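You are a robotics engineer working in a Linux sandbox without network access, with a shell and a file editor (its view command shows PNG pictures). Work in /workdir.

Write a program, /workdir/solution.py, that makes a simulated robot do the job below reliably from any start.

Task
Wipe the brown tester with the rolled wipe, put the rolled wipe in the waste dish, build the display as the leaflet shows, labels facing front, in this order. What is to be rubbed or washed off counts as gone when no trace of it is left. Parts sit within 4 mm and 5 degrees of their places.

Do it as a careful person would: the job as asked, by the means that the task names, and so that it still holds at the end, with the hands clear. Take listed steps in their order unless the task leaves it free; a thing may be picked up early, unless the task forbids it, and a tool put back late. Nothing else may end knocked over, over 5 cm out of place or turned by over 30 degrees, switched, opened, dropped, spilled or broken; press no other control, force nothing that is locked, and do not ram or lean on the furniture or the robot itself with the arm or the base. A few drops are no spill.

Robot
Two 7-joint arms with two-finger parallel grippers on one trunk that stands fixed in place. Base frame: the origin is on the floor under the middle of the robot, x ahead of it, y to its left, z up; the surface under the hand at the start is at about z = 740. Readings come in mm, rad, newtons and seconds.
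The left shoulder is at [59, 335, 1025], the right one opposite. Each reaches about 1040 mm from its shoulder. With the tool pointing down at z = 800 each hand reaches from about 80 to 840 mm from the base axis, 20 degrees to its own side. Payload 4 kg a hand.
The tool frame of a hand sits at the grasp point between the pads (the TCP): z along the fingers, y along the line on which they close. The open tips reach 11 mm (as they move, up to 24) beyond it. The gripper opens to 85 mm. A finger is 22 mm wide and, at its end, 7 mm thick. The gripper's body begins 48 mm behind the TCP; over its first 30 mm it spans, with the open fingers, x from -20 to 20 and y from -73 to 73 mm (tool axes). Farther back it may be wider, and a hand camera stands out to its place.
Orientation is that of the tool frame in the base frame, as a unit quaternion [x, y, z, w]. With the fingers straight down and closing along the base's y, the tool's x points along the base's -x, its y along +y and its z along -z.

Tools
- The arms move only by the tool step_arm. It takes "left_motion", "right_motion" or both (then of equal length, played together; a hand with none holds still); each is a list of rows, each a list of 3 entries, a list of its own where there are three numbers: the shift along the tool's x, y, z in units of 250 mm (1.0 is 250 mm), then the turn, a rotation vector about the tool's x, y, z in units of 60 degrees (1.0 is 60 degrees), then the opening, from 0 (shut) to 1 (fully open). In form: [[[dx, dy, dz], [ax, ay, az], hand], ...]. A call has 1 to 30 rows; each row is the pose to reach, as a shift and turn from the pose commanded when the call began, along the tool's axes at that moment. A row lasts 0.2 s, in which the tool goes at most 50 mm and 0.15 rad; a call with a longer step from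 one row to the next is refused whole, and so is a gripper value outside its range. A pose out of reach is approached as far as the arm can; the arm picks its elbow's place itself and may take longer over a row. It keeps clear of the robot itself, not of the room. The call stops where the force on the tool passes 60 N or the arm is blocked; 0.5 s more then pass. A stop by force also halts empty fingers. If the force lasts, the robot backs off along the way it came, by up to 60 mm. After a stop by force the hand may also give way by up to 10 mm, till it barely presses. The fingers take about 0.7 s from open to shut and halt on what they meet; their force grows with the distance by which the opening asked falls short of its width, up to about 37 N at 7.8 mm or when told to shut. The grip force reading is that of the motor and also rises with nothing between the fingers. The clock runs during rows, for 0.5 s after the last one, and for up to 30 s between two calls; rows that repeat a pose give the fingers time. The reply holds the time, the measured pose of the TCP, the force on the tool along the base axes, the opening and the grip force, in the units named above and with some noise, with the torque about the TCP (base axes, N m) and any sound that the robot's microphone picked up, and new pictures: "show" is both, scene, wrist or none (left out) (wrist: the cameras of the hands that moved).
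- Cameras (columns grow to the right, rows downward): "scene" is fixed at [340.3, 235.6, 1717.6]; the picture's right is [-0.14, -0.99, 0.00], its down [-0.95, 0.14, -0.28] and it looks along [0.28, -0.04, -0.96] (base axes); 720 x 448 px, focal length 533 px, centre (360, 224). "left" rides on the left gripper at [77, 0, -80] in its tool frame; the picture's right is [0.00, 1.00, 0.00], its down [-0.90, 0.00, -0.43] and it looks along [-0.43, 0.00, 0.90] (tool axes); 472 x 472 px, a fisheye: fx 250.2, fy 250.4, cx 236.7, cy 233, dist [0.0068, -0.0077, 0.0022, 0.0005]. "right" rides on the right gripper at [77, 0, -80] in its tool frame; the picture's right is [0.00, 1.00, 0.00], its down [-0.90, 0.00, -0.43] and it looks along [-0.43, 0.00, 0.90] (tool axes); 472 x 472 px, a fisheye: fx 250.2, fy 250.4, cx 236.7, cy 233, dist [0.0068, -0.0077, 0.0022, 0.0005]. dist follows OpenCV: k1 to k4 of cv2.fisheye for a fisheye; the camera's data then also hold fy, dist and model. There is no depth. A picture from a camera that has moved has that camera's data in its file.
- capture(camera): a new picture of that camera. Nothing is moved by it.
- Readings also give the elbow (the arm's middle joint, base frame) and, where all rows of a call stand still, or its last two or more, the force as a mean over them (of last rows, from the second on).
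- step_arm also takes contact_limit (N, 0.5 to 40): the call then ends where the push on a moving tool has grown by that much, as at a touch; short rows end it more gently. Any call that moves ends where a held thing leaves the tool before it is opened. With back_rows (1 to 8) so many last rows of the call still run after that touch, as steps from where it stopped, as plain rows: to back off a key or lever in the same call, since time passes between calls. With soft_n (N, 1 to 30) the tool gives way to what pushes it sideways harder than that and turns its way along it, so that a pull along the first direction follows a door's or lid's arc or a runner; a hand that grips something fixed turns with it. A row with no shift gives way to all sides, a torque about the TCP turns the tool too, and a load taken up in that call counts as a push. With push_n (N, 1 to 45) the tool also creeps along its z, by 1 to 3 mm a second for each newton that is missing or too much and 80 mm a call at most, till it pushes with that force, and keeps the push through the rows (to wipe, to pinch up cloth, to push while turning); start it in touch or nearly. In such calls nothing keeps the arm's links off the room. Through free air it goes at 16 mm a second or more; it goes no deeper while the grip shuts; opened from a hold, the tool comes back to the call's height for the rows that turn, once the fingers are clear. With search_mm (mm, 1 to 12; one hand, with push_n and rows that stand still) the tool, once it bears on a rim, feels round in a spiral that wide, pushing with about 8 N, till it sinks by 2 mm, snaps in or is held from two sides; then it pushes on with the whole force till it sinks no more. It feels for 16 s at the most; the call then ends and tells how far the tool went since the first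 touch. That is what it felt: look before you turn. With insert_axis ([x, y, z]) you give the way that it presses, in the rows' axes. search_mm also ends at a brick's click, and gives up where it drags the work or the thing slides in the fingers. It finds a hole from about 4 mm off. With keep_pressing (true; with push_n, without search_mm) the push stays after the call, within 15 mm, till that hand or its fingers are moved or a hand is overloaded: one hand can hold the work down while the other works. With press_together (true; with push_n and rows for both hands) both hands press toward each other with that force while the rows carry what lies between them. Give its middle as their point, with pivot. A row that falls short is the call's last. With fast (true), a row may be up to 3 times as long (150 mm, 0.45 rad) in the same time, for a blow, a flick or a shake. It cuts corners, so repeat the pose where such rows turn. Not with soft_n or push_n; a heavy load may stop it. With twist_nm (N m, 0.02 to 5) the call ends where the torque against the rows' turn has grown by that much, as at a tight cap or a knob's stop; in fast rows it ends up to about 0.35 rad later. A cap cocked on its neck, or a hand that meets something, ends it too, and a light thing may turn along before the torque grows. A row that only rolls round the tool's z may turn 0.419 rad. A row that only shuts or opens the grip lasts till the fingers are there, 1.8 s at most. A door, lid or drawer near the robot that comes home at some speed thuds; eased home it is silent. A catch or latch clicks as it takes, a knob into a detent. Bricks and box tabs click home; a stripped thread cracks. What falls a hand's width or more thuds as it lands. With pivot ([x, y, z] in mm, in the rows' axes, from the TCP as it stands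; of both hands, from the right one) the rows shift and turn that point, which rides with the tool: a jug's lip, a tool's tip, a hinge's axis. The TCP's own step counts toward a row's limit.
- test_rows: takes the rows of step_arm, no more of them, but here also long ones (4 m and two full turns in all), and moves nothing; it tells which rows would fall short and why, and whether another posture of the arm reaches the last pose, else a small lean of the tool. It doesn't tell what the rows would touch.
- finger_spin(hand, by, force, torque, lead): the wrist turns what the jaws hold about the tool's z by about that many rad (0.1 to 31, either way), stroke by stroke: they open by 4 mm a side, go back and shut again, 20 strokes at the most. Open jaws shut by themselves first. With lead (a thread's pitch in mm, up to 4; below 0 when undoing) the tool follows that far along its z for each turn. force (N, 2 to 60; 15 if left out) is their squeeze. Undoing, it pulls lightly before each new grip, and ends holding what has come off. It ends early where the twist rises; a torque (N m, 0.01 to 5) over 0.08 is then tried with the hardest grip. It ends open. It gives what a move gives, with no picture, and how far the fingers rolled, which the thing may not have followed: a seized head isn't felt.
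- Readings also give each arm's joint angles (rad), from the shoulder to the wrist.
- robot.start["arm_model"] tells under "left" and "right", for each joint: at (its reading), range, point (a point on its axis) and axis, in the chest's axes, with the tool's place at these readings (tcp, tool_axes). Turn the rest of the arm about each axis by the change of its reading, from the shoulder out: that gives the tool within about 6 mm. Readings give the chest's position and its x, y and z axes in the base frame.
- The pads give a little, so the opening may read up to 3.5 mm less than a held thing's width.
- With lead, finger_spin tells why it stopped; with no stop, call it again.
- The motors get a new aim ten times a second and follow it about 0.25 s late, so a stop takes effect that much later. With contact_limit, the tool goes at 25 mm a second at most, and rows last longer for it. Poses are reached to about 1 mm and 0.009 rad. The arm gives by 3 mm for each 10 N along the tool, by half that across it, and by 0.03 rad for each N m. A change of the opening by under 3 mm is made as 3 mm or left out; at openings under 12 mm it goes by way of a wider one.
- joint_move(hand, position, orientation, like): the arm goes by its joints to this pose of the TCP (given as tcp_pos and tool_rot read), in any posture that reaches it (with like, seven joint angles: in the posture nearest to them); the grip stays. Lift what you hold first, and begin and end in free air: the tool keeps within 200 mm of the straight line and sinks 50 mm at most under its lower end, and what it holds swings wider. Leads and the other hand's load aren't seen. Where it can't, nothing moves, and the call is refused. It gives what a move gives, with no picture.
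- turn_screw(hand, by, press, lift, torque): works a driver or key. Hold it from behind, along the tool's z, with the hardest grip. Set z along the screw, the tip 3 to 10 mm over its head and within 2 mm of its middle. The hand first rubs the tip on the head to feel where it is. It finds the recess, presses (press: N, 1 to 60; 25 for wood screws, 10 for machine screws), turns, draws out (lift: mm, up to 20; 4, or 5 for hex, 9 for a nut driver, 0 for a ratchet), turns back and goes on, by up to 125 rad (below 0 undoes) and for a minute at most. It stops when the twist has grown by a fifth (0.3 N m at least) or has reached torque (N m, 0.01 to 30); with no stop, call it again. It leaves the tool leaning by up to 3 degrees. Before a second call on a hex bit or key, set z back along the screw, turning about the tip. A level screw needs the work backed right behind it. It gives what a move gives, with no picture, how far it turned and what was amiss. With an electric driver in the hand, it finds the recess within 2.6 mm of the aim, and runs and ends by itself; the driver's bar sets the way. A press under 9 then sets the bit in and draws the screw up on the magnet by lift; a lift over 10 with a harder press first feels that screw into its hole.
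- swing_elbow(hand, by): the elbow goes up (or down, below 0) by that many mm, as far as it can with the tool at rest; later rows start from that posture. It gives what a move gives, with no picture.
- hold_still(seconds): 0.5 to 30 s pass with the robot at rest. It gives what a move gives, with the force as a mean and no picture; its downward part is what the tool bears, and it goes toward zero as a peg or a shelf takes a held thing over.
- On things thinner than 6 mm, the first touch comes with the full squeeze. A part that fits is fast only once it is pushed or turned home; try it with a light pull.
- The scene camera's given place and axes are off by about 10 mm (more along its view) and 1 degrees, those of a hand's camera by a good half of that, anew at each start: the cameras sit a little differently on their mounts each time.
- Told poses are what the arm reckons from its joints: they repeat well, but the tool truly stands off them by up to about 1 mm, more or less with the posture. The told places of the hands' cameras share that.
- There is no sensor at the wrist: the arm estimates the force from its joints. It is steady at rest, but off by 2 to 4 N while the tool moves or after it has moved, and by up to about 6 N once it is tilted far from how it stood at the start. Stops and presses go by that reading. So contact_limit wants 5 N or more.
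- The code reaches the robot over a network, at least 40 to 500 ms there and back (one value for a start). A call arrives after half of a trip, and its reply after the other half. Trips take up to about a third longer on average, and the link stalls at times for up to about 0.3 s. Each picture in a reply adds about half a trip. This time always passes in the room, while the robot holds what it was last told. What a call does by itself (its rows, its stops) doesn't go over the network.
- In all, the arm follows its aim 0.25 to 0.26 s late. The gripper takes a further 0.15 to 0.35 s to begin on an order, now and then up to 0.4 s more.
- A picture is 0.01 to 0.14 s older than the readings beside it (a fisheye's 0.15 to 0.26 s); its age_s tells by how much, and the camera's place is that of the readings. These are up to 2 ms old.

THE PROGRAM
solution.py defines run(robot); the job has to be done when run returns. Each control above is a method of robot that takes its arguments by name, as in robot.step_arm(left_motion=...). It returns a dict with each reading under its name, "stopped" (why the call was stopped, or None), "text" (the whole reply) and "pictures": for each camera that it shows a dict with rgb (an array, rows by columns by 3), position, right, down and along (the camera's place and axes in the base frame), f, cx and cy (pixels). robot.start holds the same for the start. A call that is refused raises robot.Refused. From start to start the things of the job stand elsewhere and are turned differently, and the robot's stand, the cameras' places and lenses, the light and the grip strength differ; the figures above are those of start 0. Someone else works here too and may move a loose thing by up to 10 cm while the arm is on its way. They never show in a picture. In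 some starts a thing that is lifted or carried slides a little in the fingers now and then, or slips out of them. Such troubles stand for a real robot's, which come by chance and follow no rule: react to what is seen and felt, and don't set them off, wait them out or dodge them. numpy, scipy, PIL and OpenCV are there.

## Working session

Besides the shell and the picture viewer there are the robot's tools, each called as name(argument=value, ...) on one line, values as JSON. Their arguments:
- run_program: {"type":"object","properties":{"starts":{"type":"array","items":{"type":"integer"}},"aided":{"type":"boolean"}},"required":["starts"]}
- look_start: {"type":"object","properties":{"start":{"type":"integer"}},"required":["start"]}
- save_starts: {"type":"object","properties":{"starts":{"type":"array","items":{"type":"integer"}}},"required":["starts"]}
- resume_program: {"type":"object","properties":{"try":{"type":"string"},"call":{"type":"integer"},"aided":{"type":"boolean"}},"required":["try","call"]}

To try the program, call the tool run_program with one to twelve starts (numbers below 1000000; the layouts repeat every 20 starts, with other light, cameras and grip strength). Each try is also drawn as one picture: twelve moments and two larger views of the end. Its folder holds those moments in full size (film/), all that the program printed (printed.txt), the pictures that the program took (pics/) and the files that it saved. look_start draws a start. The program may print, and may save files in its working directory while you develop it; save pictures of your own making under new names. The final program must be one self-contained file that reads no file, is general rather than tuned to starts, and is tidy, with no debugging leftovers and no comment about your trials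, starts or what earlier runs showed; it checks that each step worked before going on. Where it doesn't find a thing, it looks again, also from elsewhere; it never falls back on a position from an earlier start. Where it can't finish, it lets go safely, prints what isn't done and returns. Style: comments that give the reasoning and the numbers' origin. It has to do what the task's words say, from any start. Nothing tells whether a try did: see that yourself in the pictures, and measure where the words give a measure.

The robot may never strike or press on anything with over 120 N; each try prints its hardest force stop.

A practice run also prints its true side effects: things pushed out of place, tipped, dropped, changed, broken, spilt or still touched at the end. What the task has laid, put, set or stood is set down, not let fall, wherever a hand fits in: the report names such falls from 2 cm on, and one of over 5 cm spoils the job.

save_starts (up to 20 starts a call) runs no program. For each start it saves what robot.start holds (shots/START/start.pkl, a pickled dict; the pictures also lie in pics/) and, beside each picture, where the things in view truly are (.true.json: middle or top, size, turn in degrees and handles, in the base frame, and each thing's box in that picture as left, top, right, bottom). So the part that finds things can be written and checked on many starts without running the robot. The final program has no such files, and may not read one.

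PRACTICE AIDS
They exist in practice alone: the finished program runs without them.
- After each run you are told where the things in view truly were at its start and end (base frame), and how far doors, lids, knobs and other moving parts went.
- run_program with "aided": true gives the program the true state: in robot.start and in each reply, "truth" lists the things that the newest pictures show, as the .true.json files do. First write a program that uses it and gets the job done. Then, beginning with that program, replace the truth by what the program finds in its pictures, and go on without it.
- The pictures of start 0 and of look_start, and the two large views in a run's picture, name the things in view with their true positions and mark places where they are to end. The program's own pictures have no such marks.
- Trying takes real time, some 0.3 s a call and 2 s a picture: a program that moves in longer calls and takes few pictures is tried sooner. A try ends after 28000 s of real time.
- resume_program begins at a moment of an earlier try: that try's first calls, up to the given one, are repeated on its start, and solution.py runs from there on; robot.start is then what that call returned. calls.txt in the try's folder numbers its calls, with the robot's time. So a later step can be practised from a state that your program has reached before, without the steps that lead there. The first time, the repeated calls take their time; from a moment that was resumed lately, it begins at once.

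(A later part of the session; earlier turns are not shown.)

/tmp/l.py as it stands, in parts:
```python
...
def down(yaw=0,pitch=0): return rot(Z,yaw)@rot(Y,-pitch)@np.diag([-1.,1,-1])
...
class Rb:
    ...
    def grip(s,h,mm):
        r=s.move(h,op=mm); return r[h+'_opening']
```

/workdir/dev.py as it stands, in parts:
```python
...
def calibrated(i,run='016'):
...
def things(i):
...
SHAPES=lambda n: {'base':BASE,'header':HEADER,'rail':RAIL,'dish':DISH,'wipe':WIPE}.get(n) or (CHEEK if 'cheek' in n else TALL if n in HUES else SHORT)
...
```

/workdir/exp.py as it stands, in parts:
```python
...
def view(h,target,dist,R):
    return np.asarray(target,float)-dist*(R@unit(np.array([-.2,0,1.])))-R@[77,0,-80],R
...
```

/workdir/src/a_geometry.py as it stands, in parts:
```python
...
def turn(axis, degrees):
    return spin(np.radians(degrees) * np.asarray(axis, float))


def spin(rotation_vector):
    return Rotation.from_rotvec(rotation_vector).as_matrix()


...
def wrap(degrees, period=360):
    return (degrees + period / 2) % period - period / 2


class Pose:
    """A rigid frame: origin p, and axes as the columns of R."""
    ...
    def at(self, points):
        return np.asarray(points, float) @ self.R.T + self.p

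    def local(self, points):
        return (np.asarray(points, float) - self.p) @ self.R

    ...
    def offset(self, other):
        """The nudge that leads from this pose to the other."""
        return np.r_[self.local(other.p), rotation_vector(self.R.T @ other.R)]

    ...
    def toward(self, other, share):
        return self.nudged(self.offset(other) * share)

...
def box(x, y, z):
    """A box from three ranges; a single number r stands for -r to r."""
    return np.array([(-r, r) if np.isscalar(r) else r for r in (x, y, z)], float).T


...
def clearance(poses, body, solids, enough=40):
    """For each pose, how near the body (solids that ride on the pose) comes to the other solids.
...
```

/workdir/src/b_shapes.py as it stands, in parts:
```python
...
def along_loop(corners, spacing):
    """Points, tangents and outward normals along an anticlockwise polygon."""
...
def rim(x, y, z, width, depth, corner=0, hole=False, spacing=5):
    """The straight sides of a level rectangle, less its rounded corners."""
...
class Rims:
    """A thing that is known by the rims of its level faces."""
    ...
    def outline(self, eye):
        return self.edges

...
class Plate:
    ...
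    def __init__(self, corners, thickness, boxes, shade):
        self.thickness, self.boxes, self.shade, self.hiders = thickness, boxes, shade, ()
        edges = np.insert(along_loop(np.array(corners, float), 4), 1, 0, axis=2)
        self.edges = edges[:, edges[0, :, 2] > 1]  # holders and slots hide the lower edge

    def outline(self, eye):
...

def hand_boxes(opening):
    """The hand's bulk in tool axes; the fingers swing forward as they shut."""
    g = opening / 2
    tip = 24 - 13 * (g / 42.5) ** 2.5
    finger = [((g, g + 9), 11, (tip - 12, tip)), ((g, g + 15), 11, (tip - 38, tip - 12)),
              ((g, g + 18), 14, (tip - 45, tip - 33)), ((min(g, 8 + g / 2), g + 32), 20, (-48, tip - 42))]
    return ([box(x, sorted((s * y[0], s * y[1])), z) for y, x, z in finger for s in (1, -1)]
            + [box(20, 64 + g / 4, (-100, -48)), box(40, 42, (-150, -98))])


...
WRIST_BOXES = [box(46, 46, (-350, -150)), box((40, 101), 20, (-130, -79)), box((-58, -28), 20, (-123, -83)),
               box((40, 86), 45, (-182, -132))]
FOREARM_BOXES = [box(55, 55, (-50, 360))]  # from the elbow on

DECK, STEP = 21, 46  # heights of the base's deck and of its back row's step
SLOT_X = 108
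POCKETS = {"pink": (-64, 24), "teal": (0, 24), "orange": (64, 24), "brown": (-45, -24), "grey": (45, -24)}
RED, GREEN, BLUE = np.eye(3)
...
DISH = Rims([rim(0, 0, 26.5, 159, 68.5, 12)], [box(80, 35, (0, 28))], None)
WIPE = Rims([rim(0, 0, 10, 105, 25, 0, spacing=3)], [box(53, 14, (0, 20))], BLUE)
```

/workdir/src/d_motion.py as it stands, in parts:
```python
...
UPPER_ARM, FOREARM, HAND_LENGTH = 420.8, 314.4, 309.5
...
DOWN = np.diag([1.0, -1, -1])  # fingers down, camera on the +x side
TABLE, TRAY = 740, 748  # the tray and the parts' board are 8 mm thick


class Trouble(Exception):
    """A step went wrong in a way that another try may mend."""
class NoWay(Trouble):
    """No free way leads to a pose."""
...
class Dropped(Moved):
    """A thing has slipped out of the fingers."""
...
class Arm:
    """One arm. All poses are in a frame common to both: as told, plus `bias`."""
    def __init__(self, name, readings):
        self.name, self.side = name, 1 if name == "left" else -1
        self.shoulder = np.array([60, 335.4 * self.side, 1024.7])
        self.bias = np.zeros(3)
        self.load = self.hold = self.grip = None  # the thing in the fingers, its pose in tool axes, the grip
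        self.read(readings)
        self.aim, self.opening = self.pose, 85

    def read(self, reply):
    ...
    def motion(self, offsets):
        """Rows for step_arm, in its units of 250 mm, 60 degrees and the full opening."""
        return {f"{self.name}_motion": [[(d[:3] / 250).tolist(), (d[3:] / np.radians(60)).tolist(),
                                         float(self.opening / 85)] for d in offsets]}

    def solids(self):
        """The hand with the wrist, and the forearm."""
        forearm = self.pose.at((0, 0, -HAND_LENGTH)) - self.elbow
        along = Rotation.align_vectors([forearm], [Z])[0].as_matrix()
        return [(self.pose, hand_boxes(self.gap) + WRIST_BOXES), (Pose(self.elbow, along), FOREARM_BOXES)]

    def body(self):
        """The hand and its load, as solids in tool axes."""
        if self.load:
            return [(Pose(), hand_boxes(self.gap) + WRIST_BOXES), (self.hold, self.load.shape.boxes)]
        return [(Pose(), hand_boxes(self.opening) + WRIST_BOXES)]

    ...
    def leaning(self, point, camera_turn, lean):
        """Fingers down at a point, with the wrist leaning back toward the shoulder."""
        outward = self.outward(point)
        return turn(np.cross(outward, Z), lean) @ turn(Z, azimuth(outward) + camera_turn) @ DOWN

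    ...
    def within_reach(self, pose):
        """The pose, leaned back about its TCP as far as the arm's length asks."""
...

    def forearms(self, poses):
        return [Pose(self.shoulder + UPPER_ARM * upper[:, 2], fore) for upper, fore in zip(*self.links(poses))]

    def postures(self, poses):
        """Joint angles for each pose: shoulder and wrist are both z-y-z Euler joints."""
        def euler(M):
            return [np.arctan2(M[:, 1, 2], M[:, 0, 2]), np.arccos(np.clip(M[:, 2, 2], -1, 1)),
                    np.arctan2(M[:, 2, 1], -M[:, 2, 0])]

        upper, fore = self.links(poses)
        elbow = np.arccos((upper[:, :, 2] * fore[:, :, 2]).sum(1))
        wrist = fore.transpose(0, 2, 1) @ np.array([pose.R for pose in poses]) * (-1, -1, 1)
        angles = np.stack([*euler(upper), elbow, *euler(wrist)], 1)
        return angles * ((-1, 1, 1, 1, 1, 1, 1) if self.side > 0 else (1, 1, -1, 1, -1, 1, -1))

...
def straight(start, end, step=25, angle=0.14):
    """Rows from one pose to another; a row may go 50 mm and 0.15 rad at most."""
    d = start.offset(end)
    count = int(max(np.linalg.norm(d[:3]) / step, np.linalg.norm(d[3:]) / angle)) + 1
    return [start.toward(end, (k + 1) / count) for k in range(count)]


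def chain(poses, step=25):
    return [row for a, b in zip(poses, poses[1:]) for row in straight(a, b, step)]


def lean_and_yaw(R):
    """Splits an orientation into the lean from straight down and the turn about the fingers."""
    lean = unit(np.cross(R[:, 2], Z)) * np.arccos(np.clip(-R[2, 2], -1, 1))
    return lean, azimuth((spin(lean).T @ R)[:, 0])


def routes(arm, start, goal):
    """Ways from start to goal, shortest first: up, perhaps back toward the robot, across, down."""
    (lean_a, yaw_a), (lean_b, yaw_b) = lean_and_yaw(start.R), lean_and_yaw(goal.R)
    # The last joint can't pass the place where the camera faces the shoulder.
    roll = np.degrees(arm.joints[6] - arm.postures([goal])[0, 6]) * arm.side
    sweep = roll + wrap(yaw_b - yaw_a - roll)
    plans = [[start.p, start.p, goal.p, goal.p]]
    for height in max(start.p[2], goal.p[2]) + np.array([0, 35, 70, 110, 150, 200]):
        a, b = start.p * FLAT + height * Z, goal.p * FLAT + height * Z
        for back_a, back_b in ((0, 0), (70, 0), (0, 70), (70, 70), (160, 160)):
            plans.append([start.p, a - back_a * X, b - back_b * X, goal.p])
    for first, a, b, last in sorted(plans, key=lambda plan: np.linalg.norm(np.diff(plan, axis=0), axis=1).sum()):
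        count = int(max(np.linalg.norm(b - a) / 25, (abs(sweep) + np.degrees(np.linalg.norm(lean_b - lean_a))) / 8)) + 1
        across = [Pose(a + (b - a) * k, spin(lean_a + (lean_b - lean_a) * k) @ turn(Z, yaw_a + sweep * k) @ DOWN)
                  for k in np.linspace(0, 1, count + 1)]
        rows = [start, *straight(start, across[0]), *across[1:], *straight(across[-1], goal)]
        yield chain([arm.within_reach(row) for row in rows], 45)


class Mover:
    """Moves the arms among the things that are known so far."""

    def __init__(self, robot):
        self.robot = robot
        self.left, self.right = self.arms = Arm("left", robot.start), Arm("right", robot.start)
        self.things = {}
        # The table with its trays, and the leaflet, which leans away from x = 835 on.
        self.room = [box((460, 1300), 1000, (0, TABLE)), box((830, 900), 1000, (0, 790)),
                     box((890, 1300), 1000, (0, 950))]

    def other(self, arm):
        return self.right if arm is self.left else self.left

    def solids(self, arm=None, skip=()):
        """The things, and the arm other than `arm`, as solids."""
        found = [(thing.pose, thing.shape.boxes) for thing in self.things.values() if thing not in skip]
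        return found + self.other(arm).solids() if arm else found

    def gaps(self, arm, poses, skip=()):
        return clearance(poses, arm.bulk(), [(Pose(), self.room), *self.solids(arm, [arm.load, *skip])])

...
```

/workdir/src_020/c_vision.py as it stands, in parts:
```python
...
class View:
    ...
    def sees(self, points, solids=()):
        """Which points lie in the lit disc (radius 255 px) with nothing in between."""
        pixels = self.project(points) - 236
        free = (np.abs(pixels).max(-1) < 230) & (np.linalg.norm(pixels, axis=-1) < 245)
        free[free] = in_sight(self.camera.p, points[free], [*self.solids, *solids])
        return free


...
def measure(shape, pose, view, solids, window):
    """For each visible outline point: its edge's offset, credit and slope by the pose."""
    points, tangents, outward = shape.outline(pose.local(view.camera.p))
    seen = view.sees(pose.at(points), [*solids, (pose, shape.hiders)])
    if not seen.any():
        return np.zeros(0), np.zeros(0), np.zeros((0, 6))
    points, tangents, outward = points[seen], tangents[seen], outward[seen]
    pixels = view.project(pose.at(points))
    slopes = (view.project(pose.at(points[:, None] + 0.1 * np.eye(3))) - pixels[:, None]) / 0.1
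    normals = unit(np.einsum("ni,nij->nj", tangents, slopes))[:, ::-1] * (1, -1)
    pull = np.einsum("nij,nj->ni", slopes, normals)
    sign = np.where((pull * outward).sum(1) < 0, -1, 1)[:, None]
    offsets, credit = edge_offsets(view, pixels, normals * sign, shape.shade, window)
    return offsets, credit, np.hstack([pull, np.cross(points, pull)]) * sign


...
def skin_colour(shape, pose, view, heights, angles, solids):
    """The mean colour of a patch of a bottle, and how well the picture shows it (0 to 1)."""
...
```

View /workdir/v/leaf.png

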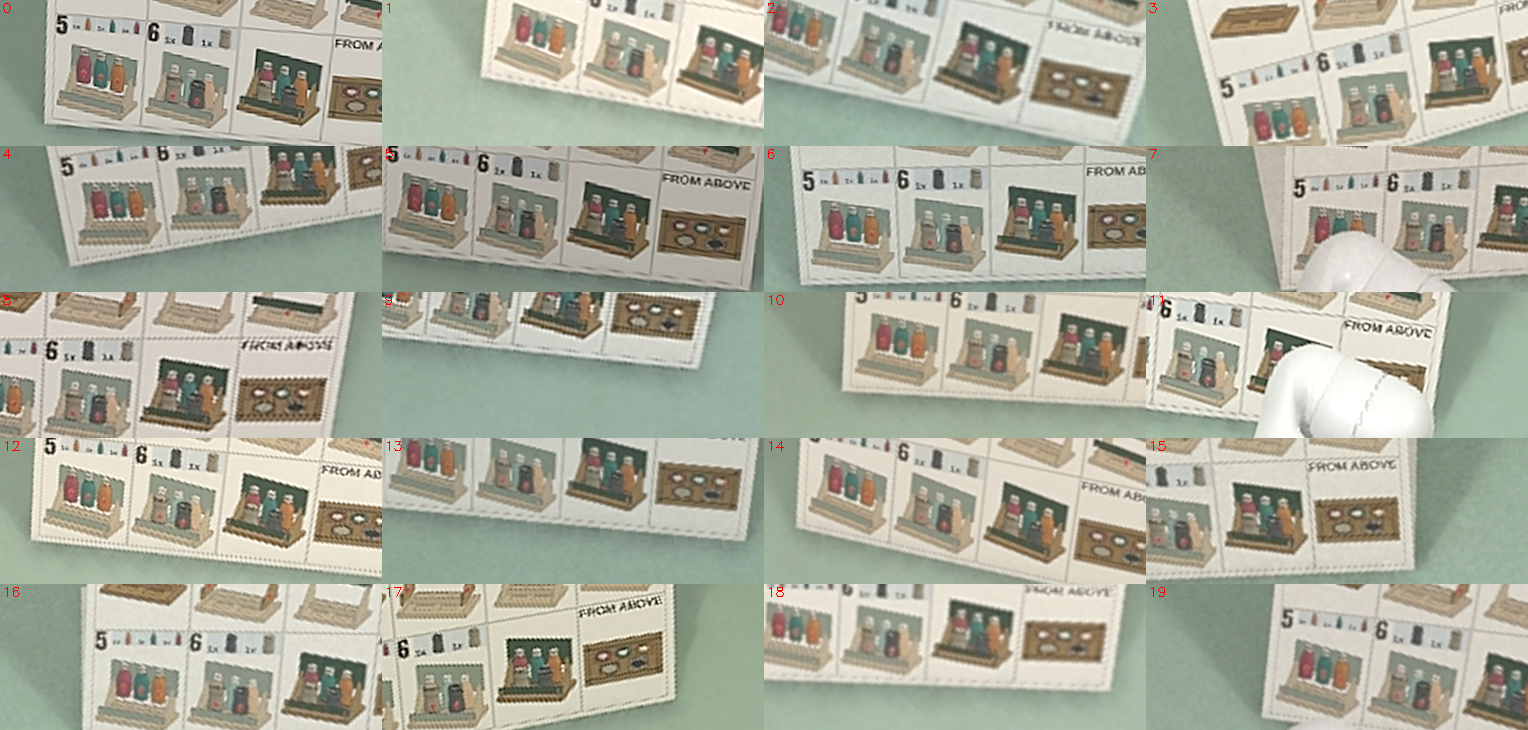

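```bash
cd /workdir; python3 - <<'E'
import re
p='src/d_motion.py'; s=open(p).read()
a=s.index('    def solids(self):\n        """The hand with the wrist, and the forearm.'); b=s.index('    def body(self):')
s=s[:a]+'''    def solids(self):
        """The hand with the wrist, the forearm and the upper arm."""
        found = [(self.pose, hand_boxes(self.gap) + WRIST_BOXES)]
        for end in (self.pose.at((0, 0, -HAND_LENGTH)), self.shoulder):
            along = Rotation.align_vectors([end - self.elbow], [Z])[0].as_matrix()
            found.append((Pose(self.elbow, along), [box(55, 55, (-50, np.linalg.norm(end - self.elbow) + 45))]))
        return found

'''+s[b:]
a=s.index('    def forearms(self'); b=s.index('    def postures(self')
s=s[:a]+s[b:]
s=s.replace('''        self.load = self.hold = self.grip = None  # the thing in the fingers, its pose in tool axes, the grip
''','''        self.load = self.hold = self.grip = None  # the thing in the fingers, its pose in tool axes, the grip
''')
a=s.index('def routes(arm, start, goal):')
s=s[:a]+'''def routes(arm, start, goal):
    """Ways from start to goal, easiest first: up, across (perhaps along a lane near the robot), down.

    A load is carried low, and over the table.
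    """
    (lean_a, yaw_a), (lean_b, yaw_b) = lean_and_yaw(start.R), lean_and_yaw(goal.R)
    # The last joint can't pass the place where the camera faces the shoulder.
    roll = np.degrees(arm.joints[6] - arm.postures([goal])[0, 6]) * arm.side
    sweep = roll + wrap(yaw_b - yaw_a - roll)
    turning_rows = (abs(sweep) + np.degrees(np.linalg.norm(lean_b - lean_a))) / 7.5
    (xa, ya, za), (xb, yb, zb) = start.p, goal.p
    lanes = itertools.product((585, 540) if arm.load else (585, 500, 420),
                              ((ya, yb), ((ya + yb) / 2, yb), (ya, (ya + yb) / 2)))
    tracks = [[(xa, ya), (xb, yb)]] + [[(xa, ya), (x, y1), (x, y2), (xb, yb)] for x, (y1, y2) in lanes]
    plans = [np.array([start.p, goal.p])] + [np.insert(track, 2, max(za, zb) + rise, axis=1)
                                             for rise in (0, 25, 50, 80, 115, 155, 200) for track in tracks]

    def marks(points):
        return np.r_[0, np.cumsum(np.linalg.norm(np.diff(points, axis=0), axis=1) + 1e-6)]

    for plan in sorted(plans, key=lambda plan: marks([start.p, *plan, goal.p])[-1] + 3 * bool(arm.load) * plan[:, 2].max()):
        along = marks(plan)
        shares = np.linspace(0, 1, int(max(along[-1] / 25, turning_rows)) + 2)
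        points = np.transpose([np.interp(shares * along[-1], along, column) for column in plan.T])
        across = [Pose(point, spin(lean_a + (lean_b - lean_a) * k) @ turn(Z, yaw_a + sweep * k) @ DOWN)
                  for point, k in zip(points, shares)]
        rows = [start, *straight(start, across[0]), *across[1:], *straight(across[-1], goal)]
        yield chain([arm.within_reach(row) for row in rows], 45)


class Mover:
    """Moves the arms among the things that are known so far."""

    def __init__(self, robot):
        self.robot = robot
        self.left, self.right = self.arms = Arm("left", robot.start), Arm("right", robot.start)
        self.things = {}
        # The table, the leaflet, which leans away from x = 835 on, and the robot's own chest.
        self.room = [box((460, 1300), 1000, (0, TABLE)), box((830, 900), 1000, (0, 790)),
                     box((890, 1300), 1000, (0, 950)), box(100, 400, (0, 1100))]

    def other(self, arm):
        return self.right if arm is self.left else self.left

    def solids(self, arm=None, skip=()):
        """The things, and the arm other than `arm`, as solids."""
        found = [(thing.pose, thing.shape.boxes) for thing in self.things.values() if thing not in skip]
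        return found + self.other(arm).solids() if arm else found

    def gaps(self, arm, poses):
        return clearance(poses, arm.body(), [(Pose(), self.room), *self.solids(arm, [arm.load])])

    def call(self, control, **arguments):
        reply = getattr(self.robot, control)(**arguments)
        for arm in self.arms:
            arm.read(reply)
        for arm in self.arms:
            if arm.load and arm.gap < arm.grip.width / 2:
                thing, arm.load = arm.load, None
                for each in self.arms:
                    each.aim = each.pose
                raise Dropped(thing)
        return reply

    def play(self, paths, **options):
        """Plays rows of poses, one list for each arm. Returns whether a touch ended them."""
        count = max(map(len, paths.values()))
        paths = {arm: path + path[-1:] * (count - len(path)) for arm, path in paths.items()}
        done = 0
        while done < count:
            offsets = {arm: np.array([arm.aim.offset(row) for row in path[done:done + 30]])
                       for arm, path in paths.items()}
            # A call's turn is kept under half a circle, where a rotation vector would flip.
            size = min(np.cumprod(np.linalg.norm(d[:, 3:], axis=1) < 2.9).sum() for d in offsets.values())
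            motions = {key: rows for arm in paths for key, rows in arm.motion(offsets[arm][:size]).items()}
            reply = self.call("step_arm", **motions, **options)
            done += size
            short = [arm for arm, path in paths.items()
                     if (np.abs(path[done - 1].offset(arm.pose)) > (8, 8, 8, 0.1, 0.1, 0.1)).any()]
            for arm, path in paths.items():
                arm.aim = arm.pose if reply["stopped"] or arm in short else path[done - 1]
            if reply["stopped"]:
                if "as was asked" in reply["stopped"]:
                    return True
                if "left the tool" in reply["stopped"]:
                    self.call("hold_still", seconds=1.5)  # the fingers shut, which tells who lost the thing
                raise Trouble(reply["stopped"])
            if short:
                raise NoWay(f"the {short[0].name} arm fell short of its aim")
        return False

    def move(self, arm, pose, step=25, **options):
        return self.play({arm: straight(arm.aim, pose, step) + [pose]}, **options)

    def set_opening(self, arm, opening):
        arm.opening = opening
        self.play({arm: [arm.aim]})

    def settle(self, arm, pose, step=25):
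        """Goes to a pose and works off most of the mm or so by which the arm misses it."""
        for _ in range(3):
            self.move(arm, pose, step)
            if np.linalg.norm(arm.pose.at([0, 0, 60]) - pose.at([0, 0, 60])) < 0.6:
                break
            arm.aim = arm.aim.toward(arm.pose, 0.6)

    def lift(self, arm, rise, step=15):
        self.play({arm: chain([arm.aim] + [arm.within_reach(row) for row in straight(arm.aim, arm.aim + rise * Z, step)])})

    def route(self, arm, goal):
        """The easiest way that keeps 25 mm from everything, or else the roomiest.

        Near its two ends a way may be as tight as they are.
        """
        ends = self.gaps(arm, [arm.aim, goal])
        best, least = None, np.inf
        for rank, rows in enumerate(routes(arm, arm.aim, goal)):
            if least < 0.1 + 0.005 * rank:
                break
            strain = arm.strain(rows, onward=True)
            strain = strain[np.isfinite(strain).argmax():]
            if np.isinf(strain).any():
                continue
            from_ends = np.linalg.norm([[row.p - end.p for end in (arm.aim, goal)] for row in rows], axis=2)
            wanted = np.minimum((ends + 0.12 * from_ends).min(1), 25)
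            lack = (np.maximum(wanted - self.gaps(arm, rows), 0) / np.maximum(wanted, 4)).max()
            cost = lack + 0.25 * (strain.max() - strain[[0, -1]].max()) + 0.005 * rank
            if lack < 0.5 and cost < least:
                best, least = rows, cost
        if best is None:
            raise NoWay(f"the {arm.name} arm has no free way to {goal.p.round()}")
        return best

    def travel(self, arm, goal):
        self.play({arm: self.route(arm, goal) + [goal]})

    def park(self, arm):
        """Out of the other arm's way, high over the table's front corner."""
        point = np.array([560 if arm.load else 450, 520 * arm.side, 1010.0])
        pose = Pose(point, arm.leaning(point, 60 * arm.side, 0))
        if np.linalg.norm(arm.aim.p - point) > 30:
            self.travel(arm, pose)
        # The elbow drifts from move to move; here there is room to bring it back.
        usual = arm.postures([pose])[0]
        if not arm.load and np.abs(arm.joints - usual).max() > 0.4:
            with contextlib.suppress(self.robot.Refused):
                self.call("joint_move", hand=arm.name, position=(point - arm.bias).tolist(),
                          orientation=Rotation.from_matrix(pose.R).as_quat().tolist(), like=usual.tolist())
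                arm.aim = pose
'''
open(p,'w').write(s)
p='src/b_shapes.py'; s=open(p).read()
s=s.replace("FOREARM_BOXES = [box(55, 55, (-50, 360))]  # from the elbow on\n","")
open(p,'w').write(s)
E
grep -n "joint_move" runs/020_start*/log.txt | head -5 | cut -c1-260; grep -h "GAUGE\|INSPECT" runs/020_start3/log.txt | cut -c1-140
```

```text
runs/020_start11/log.txt:3:  13.3 #3   sweep/park joint_move  L0 [ 449.9  520.3 1010.3] o85.3 F[ 0.2  1.1 -0.6] q[-1.1  0.5 -1.   1.6  0.5  1.3 -1.5] 
runs/020_start11/log.txt:24:  66.1 #24   sweep/park joint_move  R0 [ 450.4 -520.5 1010. ] o85.3 F[-1.8 -0.8 -1.5] q[-1.1  0.5 -1.   1.5  0.5  1.3 -1.5] 
runs/020_start13/log.txt:3:  13.3 #3   sweep/park joint_move  L0 [ 450.   520.4 1010.5] o85.1 F[-0.3 -2.6 -1. ] q[-1.1  0.5 -1.   1.5  0.5  1.3 -1.5] 
runs/020_start13/log.txt:25:  70.5 #25   sweep/park joint_move  R0 [ 449.5 -520.  1010.4] o85.1 F[-1.4  0.2 -1.2] q[-1.1  0.5 -1.   1.5  0.5  1.3 -1.5] 
runs/020_start13/log.txt:430: 587.5 #245   settle_label/park joint_move  L0 [ 449.6  519.6 1010.2] o44.8 F[-1.3 -2.4  1.1] q[-1.1  0.5 -1.   1.6  0.5  1.3 -1.5] 
 140.7 #54 GAUGE slide [-0.3  0.1  0.3  0.1 -0.1 -0.3]
 156.8 #62 INSPECT first cheek [0.5 0.6] off [-0.3  0.1  0.3  0.3 -0.2  0.6]
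 186.5 #75 GAUGE slide [-0.7 -0.1  0.3 -0.1  0.2 -0.2]
 197.4 #83 INSPECT second cheek [0.3 0.4] off [ 0.4 -0.  -0.   0.  -0.1  0.3]
 237.1 #98 GAUGE slide [ 0.5  0.8 -0.9  0.1 -0.1 -0.1]
 250.2 #107 INSPECT header [0.7 0.1] off [-0.5 -0.3  0.5 -0.1 -0.  -0. ]
 297.4 #124 GAUGE slide [ 0.2  0.3 -0.2  0.   0.1  0.1]
 307.5 #131 INSPECT rail [2.1 1.8] off [-0.6  0.6 -1.7 -1.7 -0.  -0.4]
 363.3 #151 GAUGE slide [ 1.1  0.7  1.8  0.2  0.1 -0.7]
 374.3 #160 INSPECT pink [0.7 2.8] off [-0.1 -0.4  0.5 -0.1  0.3 -2.8]
 435.3 #179 GAUGE slide [ 0.5  0.6  1.3  0.   0.3 -0.5]
 444.2 #186 INSPECT teal [0.5 2.8] off [ 0.1  1.9  0.4  1.   0.1 -2.6]
 505.1 #206 GAUGE slide [ 0.1  0.2  1.  -0.1  0.3 -0.4]
 516.1 #215 INSPECT orange [1.1 3.6] off [ 0.8  1.6  0.3  0.7  0.1 -3.6]
 564.4 #232 GAUGE slide [-1.1 -1.3  0.9 -0.3  0.4 -0.6]
 573.6 #239 INSPECT brown [1.2 2.9] off [-0.7 -1.   1.1 -1.2  0.2 -2.6]
 620.7 #257 GAUGE slide [ 0.5  0.1  0.1  0.1 -0.6 -0.4]
 631.0 #264 INSPECT grey [1.3 2.7] off [-1.4  1.1 -0.1  0.5  0.2 -2.6]
```

```bash
cd /workdir; python3 - <<'E'
p='src/b_shapes.py'; s=open(p).read()
s=s.replace('''        edges = np.insert(along_loop(np.array(corners, float), 4), 1, 0, axis=2)
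        self.edges = edges[:, edges[0, :, 2] > 1]  # holders and slots hide the lower edge
''','''        self.edges = np.insert(along_loop(np.array(corners, float), 4), 1, 0, axis=2)
''')
s=s.replace('''def hand_boxes(opening):''','''class Lying:
    """A bottle on its wide side, as the search needs it. `inner` is the bottle's pose in it."""

    def __init__(self, bottle):
        self.bottle, self.shade = bottle, None
        self.inner = Pose((0, bottle.height / 2, bottle.rows[:, 2].max()), turn(X, 90))

    def level_edges(self):
        points, _, normals = self.bottle.outline(self.inner.local(5000 * Z))[:, ::2]
        return self.inner.at(points * (1, 0, 1)).round(3), normals @ self.inner.R.T


def hand_boxes(opening):''')
s=s.replace('''DECK, STEP = 21, 46''','''TABLE, TRAY = 740, 748  # the tray and the parts' board are 8 mm thick
DECK, STEP = 21, 46''')
s=s.replace('''WIPE = Rims([rim(0, 0, 10, 105, 25, 0, spacing=3)], [box(53, 14, (0, 20))], BLUE)''','''WIPE = Rims([rim(0, 0, 10, 105, 25, 0, spacing=3)], [box(53, 14, (-35, 20))], BLUE)  # lifted, its ends hang down''')
open(p,'w').write(s)
p='src/d_motion.py'; s=open(p).read()
s=s.replace("TABLE, TRAY = 740, 748  # the tray and the parts' board are 8 mm thick\n","")
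open(p,'w').write(s)
p='src/c_vision.py'; s=open(p).read()
s=s.replace('''    seen = view.sees(pose.at(points), [*solids, (pose, shape.hiders)])
    if not seen.any():''','''    seen = view.sees(pose.at(points), [*solids, (pose, shape.hiders)])
    if isinstance(shape, Plate) and abs(pose.p[2] - TRAY) < 1.4:
        seen &= points[:, 2] > 1  # its holder on the parts' board hides the lower edge
    if not seen.any():''')
open(p,'w').write(s)
E
cat > t31.py <<'E'
from dev import *
R={}
def colour(sh,pose,views,hs,sol):
    seen=[skin_colour(sh,pose,v,hs,range(0,360,20),sol) for v in views]
    return np.average([c for c,_ in seen],0,[w+1e-9 for _,w in seen])
for i in range(1,11):
    V=[v for v in calibrated(i) if v.hand=='right']; T=things(i)
    for n in POCKETS:
        sh=SHAPES(n); sol=[(p,SHAPES(m).boxes) for m,p in T.items() if m!=n and m in POCKETS]
        cap=colour(sh,T[n],V,(sh.height-4,sh.height-2),sol); body=colour(sh,T[n],V,(sh.height-40,sh.height-34),sol)
        R.setdefault(n,[]).append(np.log(body/cap))
for n,r in R.items(): r=np.array(r); print(n,r.mean(0),r.min(0),r.max(0))
E
python3 t31.py
```

```text
pink [-0.28 -0.95 -0.76] [-0.37 -1.06 -0.87] [-0.25 -0.9  -0.72]
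teal [-1.21 -0.53 -0.54] [-1.31 -0.58 -0.59] [-1.16 -0.5  -0.51]
orange [-0.07 -0.5  -1.07] [-0.12 -0.55 -1.11] [-0.03 -0.46 -1.03]
brown [-0.7  -0.8  -0.94] [-0.76 -0.86 -1.04] [-0.63 -0.72 -0.84]
grey [0.27 0.22 0.11] [0.12 0.11 0.02] [0.42 0.35 0.21]
```

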